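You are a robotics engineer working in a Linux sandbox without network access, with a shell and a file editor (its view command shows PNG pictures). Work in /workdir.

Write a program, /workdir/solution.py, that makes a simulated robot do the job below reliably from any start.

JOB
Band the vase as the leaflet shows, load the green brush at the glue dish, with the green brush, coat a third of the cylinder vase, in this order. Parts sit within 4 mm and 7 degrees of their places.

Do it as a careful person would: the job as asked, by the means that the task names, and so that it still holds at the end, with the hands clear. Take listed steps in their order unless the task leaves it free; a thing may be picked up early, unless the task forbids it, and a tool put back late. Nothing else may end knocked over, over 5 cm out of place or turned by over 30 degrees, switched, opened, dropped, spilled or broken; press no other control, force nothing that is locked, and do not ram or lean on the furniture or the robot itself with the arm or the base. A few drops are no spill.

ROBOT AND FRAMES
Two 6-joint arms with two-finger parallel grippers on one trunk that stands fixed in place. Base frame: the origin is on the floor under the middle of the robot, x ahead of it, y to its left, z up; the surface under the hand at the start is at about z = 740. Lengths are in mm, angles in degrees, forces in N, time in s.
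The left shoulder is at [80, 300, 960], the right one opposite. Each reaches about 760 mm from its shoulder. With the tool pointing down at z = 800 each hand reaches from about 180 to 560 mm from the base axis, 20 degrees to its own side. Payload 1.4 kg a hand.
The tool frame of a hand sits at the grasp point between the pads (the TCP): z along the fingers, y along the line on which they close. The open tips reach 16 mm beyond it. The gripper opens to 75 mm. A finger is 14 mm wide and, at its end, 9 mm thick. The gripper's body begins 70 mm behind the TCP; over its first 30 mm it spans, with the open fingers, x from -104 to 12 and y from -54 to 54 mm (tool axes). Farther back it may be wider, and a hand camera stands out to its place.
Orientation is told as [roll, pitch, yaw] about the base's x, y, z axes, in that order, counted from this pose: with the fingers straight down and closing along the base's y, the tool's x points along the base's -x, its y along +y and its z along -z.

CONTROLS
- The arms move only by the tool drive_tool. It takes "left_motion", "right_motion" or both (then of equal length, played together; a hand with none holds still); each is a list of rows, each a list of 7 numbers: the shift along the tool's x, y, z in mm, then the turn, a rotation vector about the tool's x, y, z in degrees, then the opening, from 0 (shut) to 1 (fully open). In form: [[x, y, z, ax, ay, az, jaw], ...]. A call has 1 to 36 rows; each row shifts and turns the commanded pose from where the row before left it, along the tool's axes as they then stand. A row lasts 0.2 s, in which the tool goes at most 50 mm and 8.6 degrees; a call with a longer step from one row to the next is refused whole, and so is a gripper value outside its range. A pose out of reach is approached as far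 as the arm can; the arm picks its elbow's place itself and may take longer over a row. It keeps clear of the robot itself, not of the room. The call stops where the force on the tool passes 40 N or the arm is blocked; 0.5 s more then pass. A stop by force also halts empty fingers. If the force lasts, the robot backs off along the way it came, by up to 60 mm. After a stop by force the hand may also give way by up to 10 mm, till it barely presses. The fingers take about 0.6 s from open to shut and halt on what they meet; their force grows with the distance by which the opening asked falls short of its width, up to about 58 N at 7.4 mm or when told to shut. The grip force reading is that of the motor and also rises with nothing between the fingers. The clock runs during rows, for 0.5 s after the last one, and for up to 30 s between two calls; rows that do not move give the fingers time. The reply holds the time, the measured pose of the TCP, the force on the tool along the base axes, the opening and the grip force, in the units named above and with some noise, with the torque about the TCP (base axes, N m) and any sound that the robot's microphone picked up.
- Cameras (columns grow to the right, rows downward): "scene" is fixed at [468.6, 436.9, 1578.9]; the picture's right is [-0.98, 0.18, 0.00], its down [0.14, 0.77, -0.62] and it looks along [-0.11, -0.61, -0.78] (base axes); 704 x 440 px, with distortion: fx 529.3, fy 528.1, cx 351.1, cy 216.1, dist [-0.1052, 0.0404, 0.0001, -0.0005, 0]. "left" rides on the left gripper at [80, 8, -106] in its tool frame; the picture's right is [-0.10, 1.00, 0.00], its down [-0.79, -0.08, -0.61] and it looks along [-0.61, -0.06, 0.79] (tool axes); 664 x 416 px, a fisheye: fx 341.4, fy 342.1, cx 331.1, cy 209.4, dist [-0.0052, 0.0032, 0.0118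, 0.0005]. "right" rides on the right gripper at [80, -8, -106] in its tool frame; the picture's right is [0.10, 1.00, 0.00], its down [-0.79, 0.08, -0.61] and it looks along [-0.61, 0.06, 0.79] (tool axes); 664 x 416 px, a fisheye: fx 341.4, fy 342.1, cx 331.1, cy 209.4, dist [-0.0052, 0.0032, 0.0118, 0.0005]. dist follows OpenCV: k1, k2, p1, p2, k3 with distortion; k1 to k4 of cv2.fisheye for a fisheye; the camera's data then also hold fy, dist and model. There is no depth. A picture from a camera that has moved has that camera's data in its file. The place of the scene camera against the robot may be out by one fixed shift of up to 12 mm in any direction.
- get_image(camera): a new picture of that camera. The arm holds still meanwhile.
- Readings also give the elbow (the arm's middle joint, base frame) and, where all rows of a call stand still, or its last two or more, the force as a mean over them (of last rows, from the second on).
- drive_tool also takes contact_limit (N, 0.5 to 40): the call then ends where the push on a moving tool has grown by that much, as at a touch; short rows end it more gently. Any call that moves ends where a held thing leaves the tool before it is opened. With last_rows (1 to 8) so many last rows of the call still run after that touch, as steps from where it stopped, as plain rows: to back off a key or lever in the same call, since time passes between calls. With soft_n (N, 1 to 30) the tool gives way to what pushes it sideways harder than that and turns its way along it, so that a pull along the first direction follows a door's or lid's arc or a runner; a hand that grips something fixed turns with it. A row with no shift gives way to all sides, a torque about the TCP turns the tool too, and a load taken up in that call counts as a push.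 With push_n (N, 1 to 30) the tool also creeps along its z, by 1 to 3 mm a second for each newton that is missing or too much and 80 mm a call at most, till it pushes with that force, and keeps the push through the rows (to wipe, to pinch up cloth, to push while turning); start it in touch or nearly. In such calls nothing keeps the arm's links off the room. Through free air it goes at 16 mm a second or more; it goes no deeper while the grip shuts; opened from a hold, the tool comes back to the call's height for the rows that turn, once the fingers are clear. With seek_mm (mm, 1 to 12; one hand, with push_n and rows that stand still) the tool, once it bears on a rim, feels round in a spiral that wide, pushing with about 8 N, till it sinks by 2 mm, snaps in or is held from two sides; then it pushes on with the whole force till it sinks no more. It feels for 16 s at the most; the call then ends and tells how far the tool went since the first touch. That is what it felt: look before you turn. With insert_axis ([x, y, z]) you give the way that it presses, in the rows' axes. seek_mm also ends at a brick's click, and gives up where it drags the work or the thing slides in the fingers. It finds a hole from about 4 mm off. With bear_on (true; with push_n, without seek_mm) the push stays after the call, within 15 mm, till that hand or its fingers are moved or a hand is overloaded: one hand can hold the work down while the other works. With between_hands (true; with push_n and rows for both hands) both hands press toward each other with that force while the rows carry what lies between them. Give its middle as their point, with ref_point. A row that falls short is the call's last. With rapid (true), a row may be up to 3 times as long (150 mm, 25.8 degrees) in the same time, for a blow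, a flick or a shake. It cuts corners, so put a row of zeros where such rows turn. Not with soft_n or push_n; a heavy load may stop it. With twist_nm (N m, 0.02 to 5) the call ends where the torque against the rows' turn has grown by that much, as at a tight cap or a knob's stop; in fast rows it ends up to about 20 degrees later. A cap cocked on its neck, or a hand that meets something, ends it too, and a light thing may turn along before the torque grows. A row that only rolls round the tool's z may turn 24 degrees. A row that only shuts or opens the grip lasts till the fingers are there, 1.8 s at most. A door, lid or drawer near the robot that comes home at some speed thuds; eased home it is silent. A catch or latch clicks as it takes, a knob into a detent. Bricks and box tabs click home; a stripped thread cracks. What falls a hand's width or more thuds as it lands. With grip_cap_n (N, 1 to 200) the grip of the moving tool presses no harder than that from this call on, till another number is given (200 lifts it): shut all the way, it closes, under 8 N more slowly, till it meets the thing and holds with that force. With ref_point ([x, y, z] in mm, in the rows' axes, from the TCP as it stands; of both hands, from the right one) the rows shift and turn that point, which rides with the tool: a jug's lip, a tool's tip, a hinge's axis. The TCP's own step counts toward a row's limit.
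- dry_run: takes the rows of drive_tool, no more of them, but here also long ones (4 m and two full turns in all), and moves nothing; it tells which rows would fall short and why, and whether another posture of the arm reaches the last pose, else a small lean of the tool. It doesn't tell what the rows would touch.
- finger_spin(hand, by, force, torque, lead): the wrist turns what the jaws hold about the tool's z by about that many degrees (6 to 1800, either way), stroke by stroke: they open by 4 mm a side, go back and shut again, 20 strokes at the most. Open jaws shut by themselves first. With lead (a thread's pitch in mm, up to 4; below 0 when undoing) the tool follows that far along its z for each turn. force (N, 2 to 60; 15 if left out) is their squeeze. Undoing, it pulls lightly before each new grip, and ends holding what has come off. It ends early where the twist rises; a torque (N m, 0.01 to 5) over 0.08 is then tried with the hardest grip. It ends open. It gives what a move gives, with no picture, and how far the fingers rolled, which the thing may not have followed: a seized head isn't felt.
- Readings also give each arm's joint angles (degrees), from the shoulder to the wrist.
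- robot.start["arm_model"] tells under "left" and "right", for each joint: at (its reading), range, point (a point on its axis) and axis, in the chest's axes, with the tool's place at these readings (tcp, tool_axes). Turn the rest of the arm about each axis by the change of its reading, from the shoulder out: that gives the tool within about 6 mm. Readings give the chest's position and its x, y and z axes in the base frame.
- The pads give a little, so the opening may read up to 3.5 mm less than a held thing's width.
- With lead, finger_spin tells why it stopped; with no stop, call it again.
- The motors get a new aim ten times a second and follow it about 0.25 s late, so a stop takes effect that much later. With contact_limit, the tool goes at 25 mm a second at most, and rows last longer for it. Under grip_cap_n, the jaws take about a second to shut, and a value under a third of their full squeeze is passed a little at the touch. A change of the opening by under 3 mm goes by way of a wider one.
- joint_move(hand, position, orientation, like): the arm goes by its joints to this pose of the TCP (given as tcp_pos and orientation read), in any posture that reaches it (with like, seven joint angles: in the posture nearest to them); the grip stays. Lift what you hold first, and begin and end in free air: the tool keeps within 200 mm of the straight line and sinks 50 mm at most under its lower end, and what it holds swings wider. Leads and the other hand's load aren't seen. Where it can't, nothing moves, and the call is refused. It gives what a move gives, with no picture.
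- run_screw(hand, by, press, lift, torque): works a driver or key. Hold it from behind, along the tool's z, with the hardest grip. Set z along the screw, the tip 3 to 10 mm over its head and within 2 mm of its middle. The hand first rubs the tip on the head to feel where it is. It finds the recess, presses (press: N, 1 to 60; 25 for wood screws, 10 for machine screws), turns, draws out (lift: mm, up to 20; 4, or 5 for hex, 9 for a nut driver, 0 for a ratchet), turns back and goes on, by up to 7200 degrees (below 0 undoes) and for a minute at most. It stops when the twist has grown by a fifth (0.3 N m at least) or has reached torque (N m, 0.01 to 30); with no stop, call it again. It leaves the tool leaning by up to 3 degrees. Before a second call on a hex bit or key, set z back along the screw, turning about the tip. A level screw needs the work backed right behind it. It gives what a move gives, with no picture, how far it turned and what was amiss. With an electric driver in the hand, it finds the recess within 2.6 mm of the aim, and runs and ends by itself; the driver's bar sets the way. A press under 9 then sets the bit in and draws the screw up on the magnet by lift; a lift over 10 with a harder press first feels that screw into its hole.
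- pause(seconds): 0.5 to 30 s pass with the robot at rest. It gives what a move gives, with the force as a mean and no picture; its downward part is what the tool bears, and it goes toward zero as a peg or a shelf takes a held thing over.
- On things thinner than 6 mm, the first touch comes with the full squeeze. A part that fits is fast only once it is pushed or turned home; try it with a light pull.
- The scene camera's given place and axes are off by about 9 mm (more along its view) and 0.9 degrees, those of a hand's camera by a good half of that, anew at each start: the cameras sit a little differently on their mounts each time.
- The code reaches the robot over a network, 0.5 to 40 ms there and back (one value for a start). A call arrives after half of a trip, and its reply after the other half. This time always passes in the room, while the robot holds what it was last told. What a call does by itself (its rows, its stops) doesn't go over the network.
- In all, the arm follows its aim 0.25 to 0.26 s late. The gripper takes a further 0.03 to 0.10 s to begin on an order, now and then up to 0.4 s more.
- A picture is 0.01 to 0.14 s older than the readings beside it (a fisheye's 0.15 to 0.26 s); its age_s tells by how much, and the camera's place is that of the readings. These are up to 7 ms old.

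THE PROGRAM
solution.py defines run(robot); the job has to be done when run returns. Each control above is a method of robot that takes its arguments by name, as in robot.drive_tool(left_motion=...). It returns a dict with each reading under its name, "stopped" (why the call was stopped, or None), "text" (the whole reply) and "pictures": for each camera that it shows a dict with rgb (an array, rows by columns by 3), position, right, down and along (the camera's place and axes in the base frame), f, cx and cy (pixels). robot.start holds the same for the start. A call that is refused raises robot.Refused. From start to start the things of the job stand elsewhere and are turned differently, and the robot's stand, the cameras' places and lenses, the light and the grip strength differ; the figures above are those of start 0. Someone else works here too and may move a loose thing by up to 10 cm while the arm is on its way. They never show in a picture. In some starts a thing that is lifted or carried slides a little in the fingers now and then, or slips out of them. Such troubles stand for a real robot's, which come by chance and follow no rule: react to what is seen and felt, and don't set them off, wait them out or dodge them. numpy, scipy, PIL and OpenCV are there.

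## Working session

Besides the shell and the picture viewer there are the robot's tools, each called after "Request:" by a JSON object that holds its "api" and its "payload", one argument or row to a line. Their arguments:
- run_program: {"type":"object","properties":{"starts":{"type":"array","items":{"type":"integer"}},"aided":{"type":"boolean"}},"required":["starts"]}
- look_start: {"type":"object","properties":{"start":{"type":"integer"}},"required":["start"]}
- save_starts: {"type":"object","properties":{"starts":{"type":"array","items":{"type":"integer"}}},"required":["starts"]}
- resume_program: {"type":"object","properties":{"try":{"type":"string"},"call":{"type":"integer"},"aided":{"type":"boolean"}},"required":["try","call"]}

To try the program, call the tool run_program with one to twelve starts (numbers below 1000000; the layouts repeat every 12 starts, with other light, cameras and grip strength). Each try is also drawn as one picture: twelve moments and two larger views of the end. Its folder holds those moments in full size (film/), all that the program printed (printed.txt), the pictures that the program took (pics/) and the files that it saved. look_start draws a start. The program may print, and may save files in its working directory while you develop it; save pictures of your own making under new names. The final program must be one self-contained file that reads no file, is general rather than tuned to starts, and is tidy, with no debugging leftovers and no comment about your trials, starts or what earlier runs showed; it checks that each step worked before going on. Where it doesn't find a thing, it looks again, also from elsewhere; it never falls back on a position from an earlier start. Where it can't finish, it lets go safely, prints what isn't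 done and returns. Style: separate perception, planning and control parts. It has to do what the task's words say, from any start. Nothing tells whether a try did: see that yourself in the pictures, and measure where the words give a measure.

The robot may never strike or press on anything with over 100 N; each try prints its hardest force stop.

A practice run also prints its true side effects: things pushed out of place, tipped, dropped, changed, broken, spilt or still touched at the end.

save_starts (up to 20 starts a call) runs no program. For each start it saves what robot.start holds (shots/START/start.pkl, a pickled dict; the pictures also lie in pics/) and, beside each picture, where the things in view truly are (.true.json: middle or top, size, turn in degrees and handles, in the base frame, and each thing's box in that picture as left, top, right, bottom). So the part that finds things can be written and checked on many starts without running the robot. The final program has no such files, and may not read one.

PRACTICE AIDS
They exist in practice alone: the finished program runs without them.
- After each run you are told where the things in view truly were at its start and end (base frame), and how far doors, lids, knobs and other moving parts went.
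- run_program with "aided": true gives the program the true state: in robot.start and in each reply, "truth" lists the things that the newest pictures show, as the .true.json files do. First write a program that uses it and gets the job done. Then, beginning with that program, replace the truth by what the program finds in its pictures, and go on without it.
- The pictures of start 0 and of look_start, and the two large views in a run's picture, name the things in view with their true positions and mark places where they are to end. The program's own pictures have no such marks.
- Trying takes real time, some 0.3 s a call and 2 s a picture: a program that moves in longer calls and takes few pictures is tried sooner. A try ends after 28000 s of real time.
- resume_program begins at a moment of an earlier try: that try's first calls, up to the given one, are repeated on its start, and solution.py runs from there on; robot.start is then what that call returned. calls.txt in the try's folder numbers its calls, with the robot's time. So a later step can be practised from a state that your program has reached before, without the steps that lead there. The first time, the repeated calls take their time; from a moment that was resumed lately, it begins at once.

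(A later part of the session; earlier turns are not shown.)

```bash
cd /workdir; wc -l src/*; cat src/70_assembly.py
```

```text
    17 src/00_head.py
   105 src/10_geometry.py
    28 src/12_solids.py
   153 src/20_body.py
   273 src/30_view.py
   258 src/35_shapes.py
   157 src/36_search.py
   137 src/40_calibration.py
   219 src/45_scene.py
   121 src/50_room.py
    48 src/52_plans.py
   154 src/54_grasps.py
   233 src/56_brushwork.py
   152 src/60_control.py
   160 src/65_hands.py
   194 src/70_assembly.py
   201 src/80_coating.py
    97 src/90_run.py
  2707 total

# ======================================================================================
# The job: finding the things and putting the vase together
# ======================================================================================

LAST_GAP, FIRST_DEPTH = 10.0, 12.0


class Builder(Worker):
    """Finds things, takes them and seats them."""

    def begin(self):
        """Learn how the cameras sit, clear the view and find the board roughly."""
        pictures = self.robot.start["pictures"]
        for hand, arm in self.arms.items():
            self.calibration.find_mount(View(pictures[hand]), arm.posture)
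        views = [self.view_of(picture, camera) for camera, picture in pictures.items()]
        for hand in HANDS:
            with contextlib.suppress(Setback):
                self.slide(hand, parking_pose(hand), 200)
        self.calibration.expect_board(views + [self.look("scene")])

    def locate(self):
        """Look around, round by round, until no thing is missing."""
        views = []
        for looks in lookouts(self.calibration.board, self.scene.last_seen(self.missing())):
            for hand, point, distance, elevation in looks:
                self.park(OTHER[hand])
                views.append(self.look_at(hand, point, distance, elevation))
            self.park(hand)
            views = [view for view in views if view is not None] + [self.look("scene")]
            if not self.calibration.board_settled or sum(map(self.calibration.revise, views)) < 2:
                self.calibration.settle_board(views)
                for view in views:
                    self.calibration.revise(view)
            self.scene.find(views, self.missing())
            if not self.missing():
                return
        raise Setback("the " + " and the ".join(kind.name for kind in self.missing()) + " cannot be found")

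    def confirm(self, views, kind, spread=None):
        if not self.scene.confirm(views, kind, spread):
            raise Setback(f"the {kind.name} is not where it was")

    def holder_of(self, kind):
        return next((hand for hand, arm in self.arms.items() if arm.held is kind), None)

    def close_on(self, kind, grasp, spread=None):
        """Come up to a thing, looking on the way, and grip it."""
        hand, arm = grasp.hand, self.arms[grasp.hand]

        def aim():
            return self.scene.places[kind] @ inverse(grasp.in_hand)

        arm.grasp = grasp
        arm.grip(grasp.opening)
        self.go(hand, backed_off(aim(), grasp.stand_off))
        self.confirm([self.look(hand)], kind, spread)
        self.slide(hand, backed_off(aim(), 0.55 * grasp.stand_off), 60)
        self.confirm([self.look(hand)], kind, spread)
        self.reach(hand, aim())
        arm.grip(0)
        place = self.scene.lift(kind)
        if abs(arm.opening - grasp.width) > 3.5:
            raise Setback(f"the fingers have not closed on the {kind.name}")
        arm.held, arm.in_hand = kind, squared(kind, inverse(self.tool(hand)) @ place, grasp)

    def take(self, kind, grasp):
        self.close_on(kind, grasp)
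        self.slide(grasp.hand, shifted(self.tool(grasp.hand), LIFT * Z), free=False)
        self.check_grip(grasp.hand)

    def check_grip(self, hand, view=None):
        """See how the held thing sits in the fingers."""
        arm = self.arms[hand]
        in_hand = self.scene.in_hand([view or self.look(hand, learn=False)], arm.held, self.tool(hand), arm.in_hand, arm.grasp.spread)
        if in_hand is None:
            raise Setback(f"the {arm.held.name} does not sit in the fingers as it should")
        arm.in_hand = in_hand

    def release(self, hand):
        """Open the fingers, and believe the thing to stay where it is."""
        arm = self.arms[hand]
        self.scene.places[arm.held] = self.tool(hand) @ arm.in_hand
        arm.held = None
        arm.grip(arm.grasp.opening)

    def fetch(self, kind):
        """Take a part so that it can be seated, after moving it first if it lies too awkwardly."""
        for moved in (False, True):
            self.park_both()
            grasp = plan_grasp(self.scene, kind, self.scene.places[kind], clasps(kind), self.empty_space)
            if grasp is not None:
                return self.take(kind, grasp)
            if not moved:
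                self.move(kind)
        raise Setback(f"no hand can take the {kind.name}")

    def move(self, kind):
        """Stand a round thing on a better place."""
        self.park_both()
        plan = plan_move(self.scene, kind, self.empty_space)
        if plan is None:
            raise Setback(f"no hand can move the {kind.name} to a better place")
        grasp, site = plan
        self.take(kind, grasp)
        self.set_down(grasp.hand, [site])

    def set_down(self, hand, sites):
        """Stand a held round thing on the first of some level places that will do."""
        arm = self.arms[hand]
        kind, space = arm.held, self.empty_space(hand, opening=arm.grasp.opening)
        for site in sites:
            effort, spin = best_arrival(space, arm.in_hand, site, 0)
            if effort < math.inf:
                break
        else:
            raise Setback(f"the {kind.name} cannot be set down")
        self.go(hand, shifted(spun(site, spin), HOVER * Z) @ inverse(arm.in_hand))
        self.check_grip(hand)
        self.slide(hand, shifted(spun(site, spin), -3 * Z) @ inverse(arm.in_hand), 25, free=False)
        self.release(hand)
        self.scene.places[kind] = self.scene.levelled(self.scene.places[kind])
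        self.withdraw(hand, 80)
        self.confirm([self.look(hand)], kind)

    def watch(self, hand, point, tools):
        """Have a hand look at a point from the side, out of the way of some poses of the other hand."""
        space, other = self.space(hand), self.space(OTHER[hand])
        busy = [other.balls_at(joints) for joints in map(other.joints_for, tools) if joints is not None]
        view = self.look_at(hand, point, 230, 20, replace(space, other_arm=np.vstack([space.other_arm, *busy])))
        if view is None:
            raise Setback(f"the {hand} hand finds no place to watch from")
        return view

    def line_up(self, hand, approach, aside):
        """Bring a held part square over its seat, or as far aside of it as asked. Gives its foot and the gap that is left."""
        doubt = 4.0
        for _ in range(8):
            measured = approach.measure({camera: self.look(camera, learn=False) for camera in HANDS}, self.tool(hand), doubt)
            if measured is None:
                raise Setback(f"the {approach.kind.name} and its seat are not both to be seen")
            (offset, lean), doubt = measured, 2.0
            self.arms[hand].in_hand = approach.seen[hand][0]
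            part = self.tool(hand) @ self.arms[hand].in_hand
            foot, gap = part[:3, 3], -offset[2]
            downward = self.descent(hand, foot)[1]
            miss = offset + aside - gap * downward
            if length(lean) > 2.0 or length(miss) > 4.0 or not 4 < gap < 18:
                self.slide(hand, nudged(part, np.r_[offset + aside - LAST_GAP * downward, lean]) @ inverse(part) @ self.tool(hand), 25)
            elif length(miss) > approach.seat.slack:
                self.nudge(hand, foot, miss, 0.6 * approach.seat.slack)
            else:
                break
        return foot, gap

    def insert(self, hand, approach):
        """Lower a part into the mouth of its seat, trying a little to each side if it stands on the rim. Gives its depth."""
        outward = direction(bearing_from(hand, self.tool(hand)[:3, 3]))
        for aside in (0 * Z, 0 * Z, outward, -outward, np.cross(Z, outward), np.cross(outward, Z)):
            foot, gap = self.line_up(hand, approach, aside * approach.seat.slack)
            travel = self.lower(hand, foot, gap + FIRST_DEPTH)
            if travel > gap + 5.5:
                return travel - gap
            self.lower(hand, foot - travel * Z, -LAST_GAP)
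        raise Setback(f"the {approach.kind.name} does not go into its seat")

    def seat(self, kind):
        """Put a part on its base, under the eyes of both hands."""
        if self.holder_of(kind) is None:
            self.fetch(kind)
        hand, seat = self.holder_of(kind), SEATS[kind]
        arm, watcher = self.arms[hand], OTHER[hand]
        mouth, depth = seat_of(self.scene, kind, arm.in_hand)
        effort, spin = best_arrival(self.empty_space(hand, [VASE]), arm.in_hand, mouth, depth)
        if effort == math.inf:
            self.set_down(hand, free_sites(self.scene, kind, mouth)[:30:3])
            raise Setback(f"the {kind.name} cannot be brought to its seat in this grip")

        def tool_at(height):
            return spun(self.scene.places[seat.base], spin) @ pose(position=(seat.mouth + height) * Z) @ inverse(arm.in_hand)

        self.go(hand, tool_at(HOVER))
        self.check_grip(hand)
        self.confirm([self.watch(watcher, mouth[:3, 3], [tool_at(-depth), backed_off(tool_at(-depth), 80)])], seat.base)
        entered = self.insert(hand, Approach(self.scene, kind, arm.in_hand))
        home = depth + (2 if depth >= seat.mouth - seat.rest else 0)
        self.slide(hand, shifted(self.tool(hand), (entered - home) * mouth[:3, 2]), 30, free=False)
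        self.release(hand)
        self.withdraw(hand, 85)
        views = [self.look(hand), self.look_at(watcher, carry(self.scene.places[seat.base], (seat.rest + 15) * Z), 240, 25)]
        if not self.scene.check_seat([view for view in views if view], kind):
            raise Setback(f"the {kind.name} does not sit in its place")
```

```bash
cd /workdir; cat src/80_coating.py src/90_run.py
```

```text
# ======================================================================================
# The job: working with the brush
# ======================================================================================

PASSING_SPREAD = {HELPER: (0.5, 3.0, 4.0, 1.2, 4.0, 1.2), PAINTER: (4.0, 4.0, 4.0, 1.5, 3.0, 1.5)}
SIDE_VIEW_SPREAD = (3.0, 0.3, 5.0, 0.3, 4.0, 1.0)
CLOSE_UP_SPREAD = np.array([4.0, 4.0, 3.0, 0.5, 0.5, 0.0])
STROKES_PER_DIP, MOST_SWEEPS = 10, 3
SHARE_PER_LOAD, SHARE_WANTED = 0.27, 0.37
TINT_OF_GLUE, FADING_PER_LOAD, FADING_WHEN_SPENT = 0.55, 0.172, 0.25


class Coat:
    """How far the coating has come. Glue does not show on the glass, so its share is reckoned from how the bristles fade."""

    def __init__(self):
        self.share, self.sweeps, self.harder = 0.0, 0, 0.0
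        self.to_do, self.unreckoned = [], []
        self.strokes_left = 0
        self.dry = self.full = None

    @property
    def finished(self):
        return self.share > SHARE_WANTED or (self.sweeps >= MOST_SWEEPS and not self.to_do and not self.unreckoned)

    def refill(self, tint):
        """Note the bristles' tint after a dip. Tells whether they have taken up glue."""
        if tint < (self.dry + TINT_OF_GLUE if self.full is None else self.full - 0.03):
            return False
        self.full, self.strokes_left = tint, STROKES_PER_DIP
        return True

    def reckon(self, tint):
        """Count the glue that has gone since the last dip. Stripes that cannot have got their part are to be brushed again."""
        fading = (self.full - tint) / (self.full - self.dry)
        used = float(np.clip(fading / FADING_PER_LOAD, 0, 1))
        self.share += used * SHARE_PER_LOAD
        if fading > FADING_WHEN_SPENT:
            self.to_do = self.unreckoned[-3:] + self.to_do
        elif self.sweeps == 1 and self.harder < 4 and used < 0.04 * (len(self.unreckoned) - 2):
            self.to_do, self.harder = self.unreckoned + self.to_do, self.harder + 2.5
        self.unreckoned = []


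class Painter(Builder):
    """Takes the brush, loads it, coats the vase and puts the brush back."""

    def __init__(self, robot):
        super().__init__(robot)
        self.coat, self.brush_home, self.measured_grip = Coat(), None, None

    def take_brush(self):
        """Bring the brush into the painter's grasp, by way of the helper's."""
        if self.holder_of(BRUSH) is None:
            self.park_both()
            place = self.scene.places[BRUSH]
            self.brush_home = place if self.brush_home is None else self.brush_home
            grasps = cross_grasps(self.scene, place, self.empty_space)
            grasp = next((grasp for grasp in grasps[:8] if plan_handover(grasp, pen_grasps(), self.empty_space)), None)
            if grasp is None:
                raise Setback("no hand can take the brush")
            self.take(BRUSH, grasp)
        self.measured_grip, self.coat.strokes_left = None, 0
        self.hand_over(HELPER, pen_grasps())

    def hand_over(self, giver, grasps):
        arm = self.arms[giver]
        self.park(OTHER[giver])
        plan = plan_handover(replace(arm.grasp, in_hand=arm.in_hand), grasps, self.empty_space)
        if plan is None:
            raise Setback("the brush cannot be passed from hand to hand")
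        frame, grasp = plan
        self.go(giver, frame @ inverse(arm.in_hand))
        self.check_grip(giver)
        self.scene.places[BRUSH] = self.tool(giver) @ arm.in_hand
        self.close_on(BRUSH, grasp, spread_about(self.tool(giver), PASSING_SPREAD[giver], self.scene.places[BRUSH]))
        arm.held = None
        arm.grip(arm.grasp.opening)
        self.withdraw(giver, arm.grasp.stand_off + 15)
        self.park(giver)
        self.check_grip(grasp.hand)

    def tip(self, tool):
        return tool @ tip_frame(self.arms[PAINTER].in_hand)

    def grip_is_known(self):
        """Whether the brush still sits as it was measured; its own hand's camera cannot tell how far it sticks out."""
        tail = -BRUSH_TIP * X
        return self.measured_grip is not None and length(carry(self.arms[PAINTER].in_hand, tail) - carry(self.measured_grip, tail)) < 5

    def examine(self):
        """Show the brush to the helper's camera, which sees from the side how it sits in the fingers. Gives the bristles' tint."""
        arm = self.arms[PAINTER]
        self.park(HELPER)
        if not self.try_go(PAINTER, showing_postures(self.space(PAINTER), arm.in_hand)):
            raise Setback("the brush cannot be shown to the other hand")
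        tint = None
        for elevation in (15, 35):
            view = self.look_at(HELPER, carry(self.tool(PAINTER) @ arm.in_hand, 35 * X), 250, elevation)
            seen = None if view is None else self.scene.from_aside(view, arm.posture, BRUSH, arm.in_hand, SIDE_VIEW_SPREAD)
            if seen is not None:
                view, arm.in_hand = seen
                tint = bristle_tint(view, self.tool(PAINTER) @ arm.in_hand)
            if tint is not None:
                break
        self.park(HELPER)
        if tint is None:
            raise Setback("the brush is not to be seen in the fingers")
        self.check_grip(PAINTER)
        self.measured_grip = arm.in_hand
        return tint

    def reckon(self):
        self.coat.reckon(self.examine())

    def load(self):
        """Dip the bristles to the floor of the dish, and see that they have taken up glue."""
        if self.coat.dry is None:
            self.coat.dry = self.examine()
        elif not self.grip_is_known():
            self.examine()
        for deeper in (1, 4):
            self.dip(deeper)
            if self.coat.refill(self.examine()):
                return
        raise Setback("the brush has not taken up glue")

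    def dip(self, deeper):
        arm = self.arms[PAINTER]
        tip = plan_dip(self.space(PAINTER), arm.in_hand, self.scene.places[DISH])
        if tip is None:
            raise Setback("the brush cannot reach into the dish")

        def tool_at(height):
            return shifted(self.scene.places[DISH] @ tip, height * Z) @ inverse(tip_frame(arm.in_hand))

        self.go(PAINTER, tool_at(ABOVE_DISH))
        view = self.look(PAINTER)
        self.confirm([view], DISH)
        self.check_grip(PAINTER, view)
        self.slide(PAINTER, [tool_at(DISH_HEIGHT + 8), tool_at(-deeper)], 40, free=False)
        arm.wait(5)
        self.slide(PAINTER, tool_at(ABOVE_DISH), 50, free=False)

    def press_at(self, stroke, height, way_in):
        """Slide the tip to a height on the vase and press it on, till it has pushed the glass away or is held back by it."""
        vase = self.scene.places[VASE]
        for harder in (0, 3):
            aim = stroke.pressing(self.arms[PAINTER].in_hand, vase, height, self.coat.harder + harder)
            self.slide(PAINTER, [*way_in, aim], 40, free=False)
            aimed, reached = (length(local(vase, self.tip(tool)[:3, 3])[:2]) for tool in (aim, self.tool(PAINTER)))
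            if reached < VASE.radius - 1.5 or reached > aimed + 6:
                return
            way_in = []

    def brush_stripe(self):
        """Brush the next stripe from top to bottom. Every other sweep round the vase runs between the stripes of the one before."""
        arm, coat = self.arms[PAINTER], self.coat
        if not coat.to_do:
            coat.to_do = plan_sweep(self.space(PAINTER), arm.in_hand, self.scene.places[VASE], coat.sweeps % 2 * STRIPE / 2)
            coat.sweeps += 1
            if not coat.to_do:
                raise Setback("the brush cannot reach the vase")
        stroke = plan_stroke(self.space(PAINTER), arm.in_hand, self.scene.places[VASE], coat.to_do.pop(0))

        def way_out(height):
            return stroke.way_out(arm.in_hand, self.scene.places[VASE], height)

        if stroke.effort < math.inf:
            self.go(PAINTER, way_out(STROKE_TOP)[-1])
            view = self.look(PAINTER, learn=False)
            self.confirm([view], VASE, CLOSE_UP_SPREAD)
            self.check_grip(PAINTER, view)
            coat.unreckoned.append(stroke.azimuth)
            coat.strokes_left -= 1
            self.press_at(stroke, STROKE_TOP, way_out(STROKE_TOP)[:1])
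            self.press_at(stroke, STROKE_BOTTOM, [])
            self.slide(PAINTER, way_out(STROKE_BOTTOM), 70, free=False)
        if not coat.to_do or not self.grip_is_known():
            coat.strokes_left = 0

    def put_brush_back(self):
        """Lay the brush where it was first found, or else on its rests."""
        self.park_both()
        for place in (self.brush_home, self.calibration.board @ BRUSH_ON_RESTS):
            grasps = cross_grasps(self.scene, place, self.empty_space)
            if grasps:
                break
        else:
            raise Setback("there is no place for the brush")
        if self.holder_of(BRUSH) == PAINTER:
            self.hand_over(PAINTER, grasps[:3])
        arm = self.arms[HELPER]
        self.go(HELPER, shifted(place, LIFT * Z) @ inverse(arm.in_hand))
        self.check_grip(HELPER, self.look(HELPER))
        self.slide(HELPER, shifted(place, -1 * Z) @ inverse(arm.in_hand), 30, free=False)
        self.release(HELPER)
        self.withdraw(HELPER, 70)
        self.confirm([self.look(HELPER)], BRUSH)


# ======================================================================================
# The job: its steps in their order
# ======================================================================================

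MOST_SETBACKS = 14


class Job(Painter):
    def __init__(self, robot):
        super().__init__(robot)
        self.inspected = False

    def steps(self):
        """Each step's name, whether it is done, and what does it."""
        scene, coat, tower = self.scene, self.coat, self.scene.tower()
        standing = VASE in tower or PEDESTAL in tower and is_good_site(scene, scene.places[PEDESTAL])
        yield "find the things", not self.missing(), self.locate
        yield "stand the pedestal within reach", standing, lambda: self.build(self.move, PEDESTAL)
        for kind in SEATS:
            yield f"seat the {kind.name}", kind in tower, lambda kind=kind: self.build(self.seat, kind)
        yield "take the brush", coat.finished or self.holder_of(BRUSH) == PAINTER, self.take_brush
        yield "see how much glue has gone on", coat.strokes_left > 0 or not coat.unreckoned, self.reckon
        yield "load the brush", coat.finished or coat.strokes_left > 0, self.load
        yield "coat a third of the vase", coat.finished, self.brush_stripe
        yield "put the brush back", self.holder_of(BRUSH) is None, self.put_brush_back
        yield "check the banded vase", self.inspected, self.inspect

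    def build(self, action, kind):
        """Do a step of the assembly, which needs free hands."""
        self.inspected = False
        self.put_away(keep=kind if kind is not PEDESTAL else None)
        action(kind)

    def put_away(self, keep=None):
        for hand, arm in self.arms.items():
            if arm.held is BRUSH:
                self.put_brush_back()
            elif arm.held not in (None, keep):
                self.set_down(hand, free_sites(self.scene, arm.held, self.tool(hand))[:30:3])

    def inspect(self):
        """See that the vase and its bands still sit as they should."""
        self.park_both()
        views = [self.look_at(HELPER, VASE.middle(self.scene.places[VASE]), 280, 25) or self.look("scene")]
        self.confirm(views, PEDESTAL)
        for kind in (WIDE_BAND, LIPPED_BAND):
            if not self.scene.check_seat(views, kind):
                raise Setback(f"the {kind.name} does not sit in its place")
        self.inspected = True

    def recover(self):
        """After a setback: note what has left the fingers, and get the hands clear."""
        for hand, arm in self.arms.items():
            with contextlib.suppress(Setback):
                arm.wait()
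            if arm.held is not None and abs(arm.opening - arm.grasp.width) > 4.5:
                self.scene.lose(arm.held, self.tool(hand) @ arm.in_hand)
                arm.held = None
            self.scene.places.pop(arm.held, None)
        for hand, arm in self.arms.items():
            with contextlib.suppress(Setback):
                if arm.held is None and arm.jaw == 0:
                    arm.grip(arm.grasp.opening)
                self.back_out(hand)

    def work(self):
        setbacks = 0
        while setbacks < MOST_SETBACKS:
            name, action = next(((name, action) for name, done, action in self.steps() if not done), (None, None))
            if action is None:
                break
            try:
                action()
            except Setback as setback:
                setbacks += 1
                print(f"Setback in '{name}': {setback}.")
                self.recover()
        self.finish()

    def finish(self):
        """Let go of what is still held, get the hands clear and say how the job stands."""
        undone = [name for name, done, _ in self.steps() if not done]
        with contextlib.suppress(Setback):
            self.put_away()
        with contextlib.suppress(Setback):
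            self.park_both()
        if not undone and self.coat.share < 1 / 3:
            undone.append("coat a third of the vase")
        print("Not done: " + "; ".join(undone) + "." if undone else "The vase is banded and coated, and the brush is back.")
        print(f"By the glue that has left the bristles, about {self.coat.share:.0%} of the vase is coated.")


def run(robot):
    job = Job(robot)
    job.begin()
    job.work()
```

```bash
cd /workdir; cat src/50_room.py src/52_plans.py
```

```text
# ======================================================================================
# Planning: what is in the way, and ways around it
# ======================================================================================

TABLE = block((-2000, -2000, 0), (2000, 2000, TABLE_Z))
TRUNK = [block((-300, -410, 858), (163, 410, 897)), block((-300, -200, 0), (110, 200, 860)), block((-150, -60, 890), (40, 60, 1700)),
         *(drum(58, 890, 1015).at(flat_pose(65, 300 * side, 0)) for side in (-1, 1))]
SELF_MARGIN = 22.0


def ball_distance(points, balls):
    squares = dot(points, points)[..., None] - 2 * points @ balls[:, :3].T + dot(balls[:, :3], balls[:, :3])
    return (np.sqrt(np.abs(squares)) - balls[:, 3]).min(-1)


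@dataclass
class Space:
    """The room as one arm finds it. `on_tool` is balls in its tool frame, `other_arm` balls in the base frame,
    and `shunned` the postures in which the arm has lately met with a setback."""
    calibration: Calibration
    hand: str
    on_tool: np.ndarray
    ground: list
    solids: list
    other_arm: np.ndarray
    shunned: list

    def joints_for(self, tool, slack=0.0):
        return self.calibration.joints_for(self.hand, tool, slack=slack)

    def tool_at(self, joints):
        return self.calibration.frames(self.hand, joints)[..., 6, :, :]

    def balls_at(self, joints):
        return body_balls(self.calibration.frames(self.hand, joints), self.on_tool)

    def gaps(self, joints, grace=0.0):
        """The least gaps to the room and to the robot, for one posture or an array of them. Small parts may be nearer the ground by `grace`."""
        balls = self.balls_at(joints)
        centres, radii = balls[..., :3], balls[..., 3]
        room = [solid.distance(centres) + grace * (radii < 9.5) for solid in self.ground] + [solid.distance(centres) for solid in self.solids]
        robot, free = ball_distance(centres, self.other_arm), len(ARM_BALLS[1]) + len(ARM_BALLS[2])
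        robot[..., free:] = np.min([robot[..., free:]] + [solid.distance(centres[..., free:, :]) for solid in TRUNK], axis=0)
        return (np.min(room, axis=0) - radii).min(-1), (robot - radii).min(-1)

    def clearance(self, joints):
        """The least gap to anything, less the margin that the robot keeps to itself."""
        room, robot = self.gaps(joints)
        return np.minimum(room, robot - SELF_MARGIN)

    def setbacks_near(self, postures):
        return sum(np.any(joint_travel(postures - joints) < 10) for joints in self.shunned)

    def effort(self, tools, least_gap=4.0, grace=0.0):
        """How awkward some poses of the tool are together: infinite where one is out of reach or too near something."""
        postures = []
        for tool in tools:
            postures.append(self.joints_for(tool))
            if postures[-1] is None:
                return math.inf
        postures = np.array(postures)
        room, robot = (gaps.min() for gaps in self.gaps(postures, grace))
        if room < least_gap or robot < 12:
            return math.inf
        margins = np.minimum(postures - JOINT_LOW, JOINT_HIGH - postures).min(0)
        cramped = np.maximum((8, 8, 25, 10, 12, 8) - margins, 0).sum()
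        twisted = np.abs(postures[:, 4:] - JOINT_ZERO[4:]).mean(0) @ (2, 1)
        return max(22 - room, 0) + 1.3 * max(2 * SELF_MARGIN - robot, 0) + 0.6 * cramped + 0.04 * twisted + 25 * self.setbacks_near(postures)

    def in_sight(self, eye, point):
        """Whether nothing stands between an eye and the surroundings of a point."""
        sight = np.linspace(eye, point + 75 * unit(eye - point), 14)
        gaps = [solid.distance(sight) for solid in self.solids + TRUNK if solid.opaque] + [ball_distance(sight, self.other_arm)]
        return np.min(gaps) > 15

    def line(self, start, tool, slack=1.5):
        """Postures that take the tool straight from a posture to a pose, or None."""
        origin = self.tool_at(start)
        step = difference(tool, origin)
        count = math.ceil(max(length(step[:3]) / 12, length(step[3:]) / 4, 1))
        path = [start] + [self.joints_for(blend(origin, tool, k / count), slack) for k in range(1, count + 1)]
        return None if any(joints is None for joints in path) else np.array(path)

    def is_clear(self, corners, margin):
        """Whether a way keeps its margin, which may shrink toward ends that are themselves near something."""
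        path = spaced(np.array(corners), 1.5)
        gaps = self.clearance(path)
        travel = np.r_[0, np.cumsum(joint_travel(np.diff(path, axis=0)))]
        needed = np.minimum(gaps[0] - 1.5 + 0.7 * travel, gaps[-1] - 1.5 + 0.7 * (travel[-1] - travel))
        return bool(np.all(gaps >= np.minimum(needed, margin)))

    def route(self, start, goal, margin=22.0):
        """A short clear way between two postures, or None."""
        if self.is_clear([start, goal], margin):
            return spaced(np.array([start, goal]), 2.0)
        rng = np.random.default_rng(0)
        for scatter in (8, 16, 30):
            shares = np.sort(rng.uniform(0, 1, (150, 2, 1)), axis=1)
            bends = rng.normal(0, scatter, (150, 1, 6)) + rng.normal(0, scatter / 2, (150, 2, 6)) + scatter * UPWARD
            stops = np.clip(start + (goal - start) * shares + bends, JOINT_LOW, JOINT_HIGH)
            ways = [np.array([start, *pair, goal]) for pair in stops[self.clearance(stops).min(1) > margin]]
            for way in sorted(ways, key=lambda w: joint_travel(np.diff(w, axis=0)).sum())[:40]:
                if self.is_clear(way, margin):
                    return spaced(way, 2.0)
        return None


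UPWARD = np.array([0, -0.7, -0.2, 0.3, 0, 0])


def joint_travel(change):
    """How far a change of posture moves the hand, counted in degrees of the shoulder."""
    return np.linalg.norm(change * np.array([1, 1, 1, 0.6, 0.5, 0.3]), axis=-1)


def spaced(corners, spacing):
    """Postures at even steps along a way that is given by its corners."""
    legs = [np.linspace(a, b, math.ceil(joint_travel(b - a) / spacing + 1e-6) + 1)[1:] for a, b in zip(corners, corners[1:])]
    return np.vstack([corners[:1], *legs])


# ======================================================================================
# Planning: where to look from
# ======================================================================================

def bearing_from(hand, point):
    return heading(np.asarray(point) - (60, 300 * SIDE[hand], 0))


def joint_margin(joints):
    return float(np.minimum(joints - JOINT_LOW, JOINT_HIGH - joints).min())


def viewpoints(space, point, distance, elevation, bearing=None, leeway=math.inf):
    """Postures from which the hand's camera has a point in plain view, those nearest to the wish first and shunned ones last."""
    mount = space.calibration.mount[space.hand]
    aim = mount[:3, :3] @ turn(15 * X) @ Z
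    ahead = bearing_from(space.hand, point)
    bearing = ahead if bearing is None else bearing
    options = itertools.product(ahead + np.arange(-100, 101, 12.5), range(-30, 70, 8), (1.0, 1.2, 1.45, 1.8))
    options = [(abs(wrap(yaw - bearing)) * 0.6 + abs(67 - tilt - elevation) + 60 * (farther - 1), yaw, tilt, farther) for yaw, tilt, farther in options]
    shunned = []
    for _, yaw, tilt, farther in sorted(option for option in options if option[0] < leeway):
        rotation = tool_rotation(yaw, tilt)
        eye = point - rotation @ aim * distance * farther
        joints = space.joints_for(pose(rotation, eye - rotation @ mount[:3, 3]))
        if joints is not None and joint_margin(joints) > 3 and space.clearance(joints) > 25 and space.in_sight(eye, point):
            if space.setbacks_near(joints):
                shunned.append(joints)
            else:
                yield joints
    yield from shunned


def parking_pose(hand):
    return pose(tool_rotation(0), (275, 320 * SIDE[hand], 985))


def lookouts(board, near=None):
    """The rounds of a search, each a list of looks: hand, point, distance and elevation."""
    rounds = [(("right", 0, 0, 380, 55), ("right", 170, -20, 330, 75), ("left", 0, 0, 380, 55), ("left", -250, 0, 330, 55)),
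              (("left", -120, -90, 300, 70), ("left", -330, 110, 300, 45), ("right", 220, 90, 300, 60)),
              (("right", -120, 100, 330, 45), ("right", 260, -90, 300, 80), ("left", 120, -110, 330, 60))]
    if near is not None:
        yield [(hand, near, 320, 55) for hand in HANDS]
    for looks in rounds:
        yield [(hand, carry(board, (x, y, 0)), distance, elevation) for hand, x, y, distance, elevation in looks]
```

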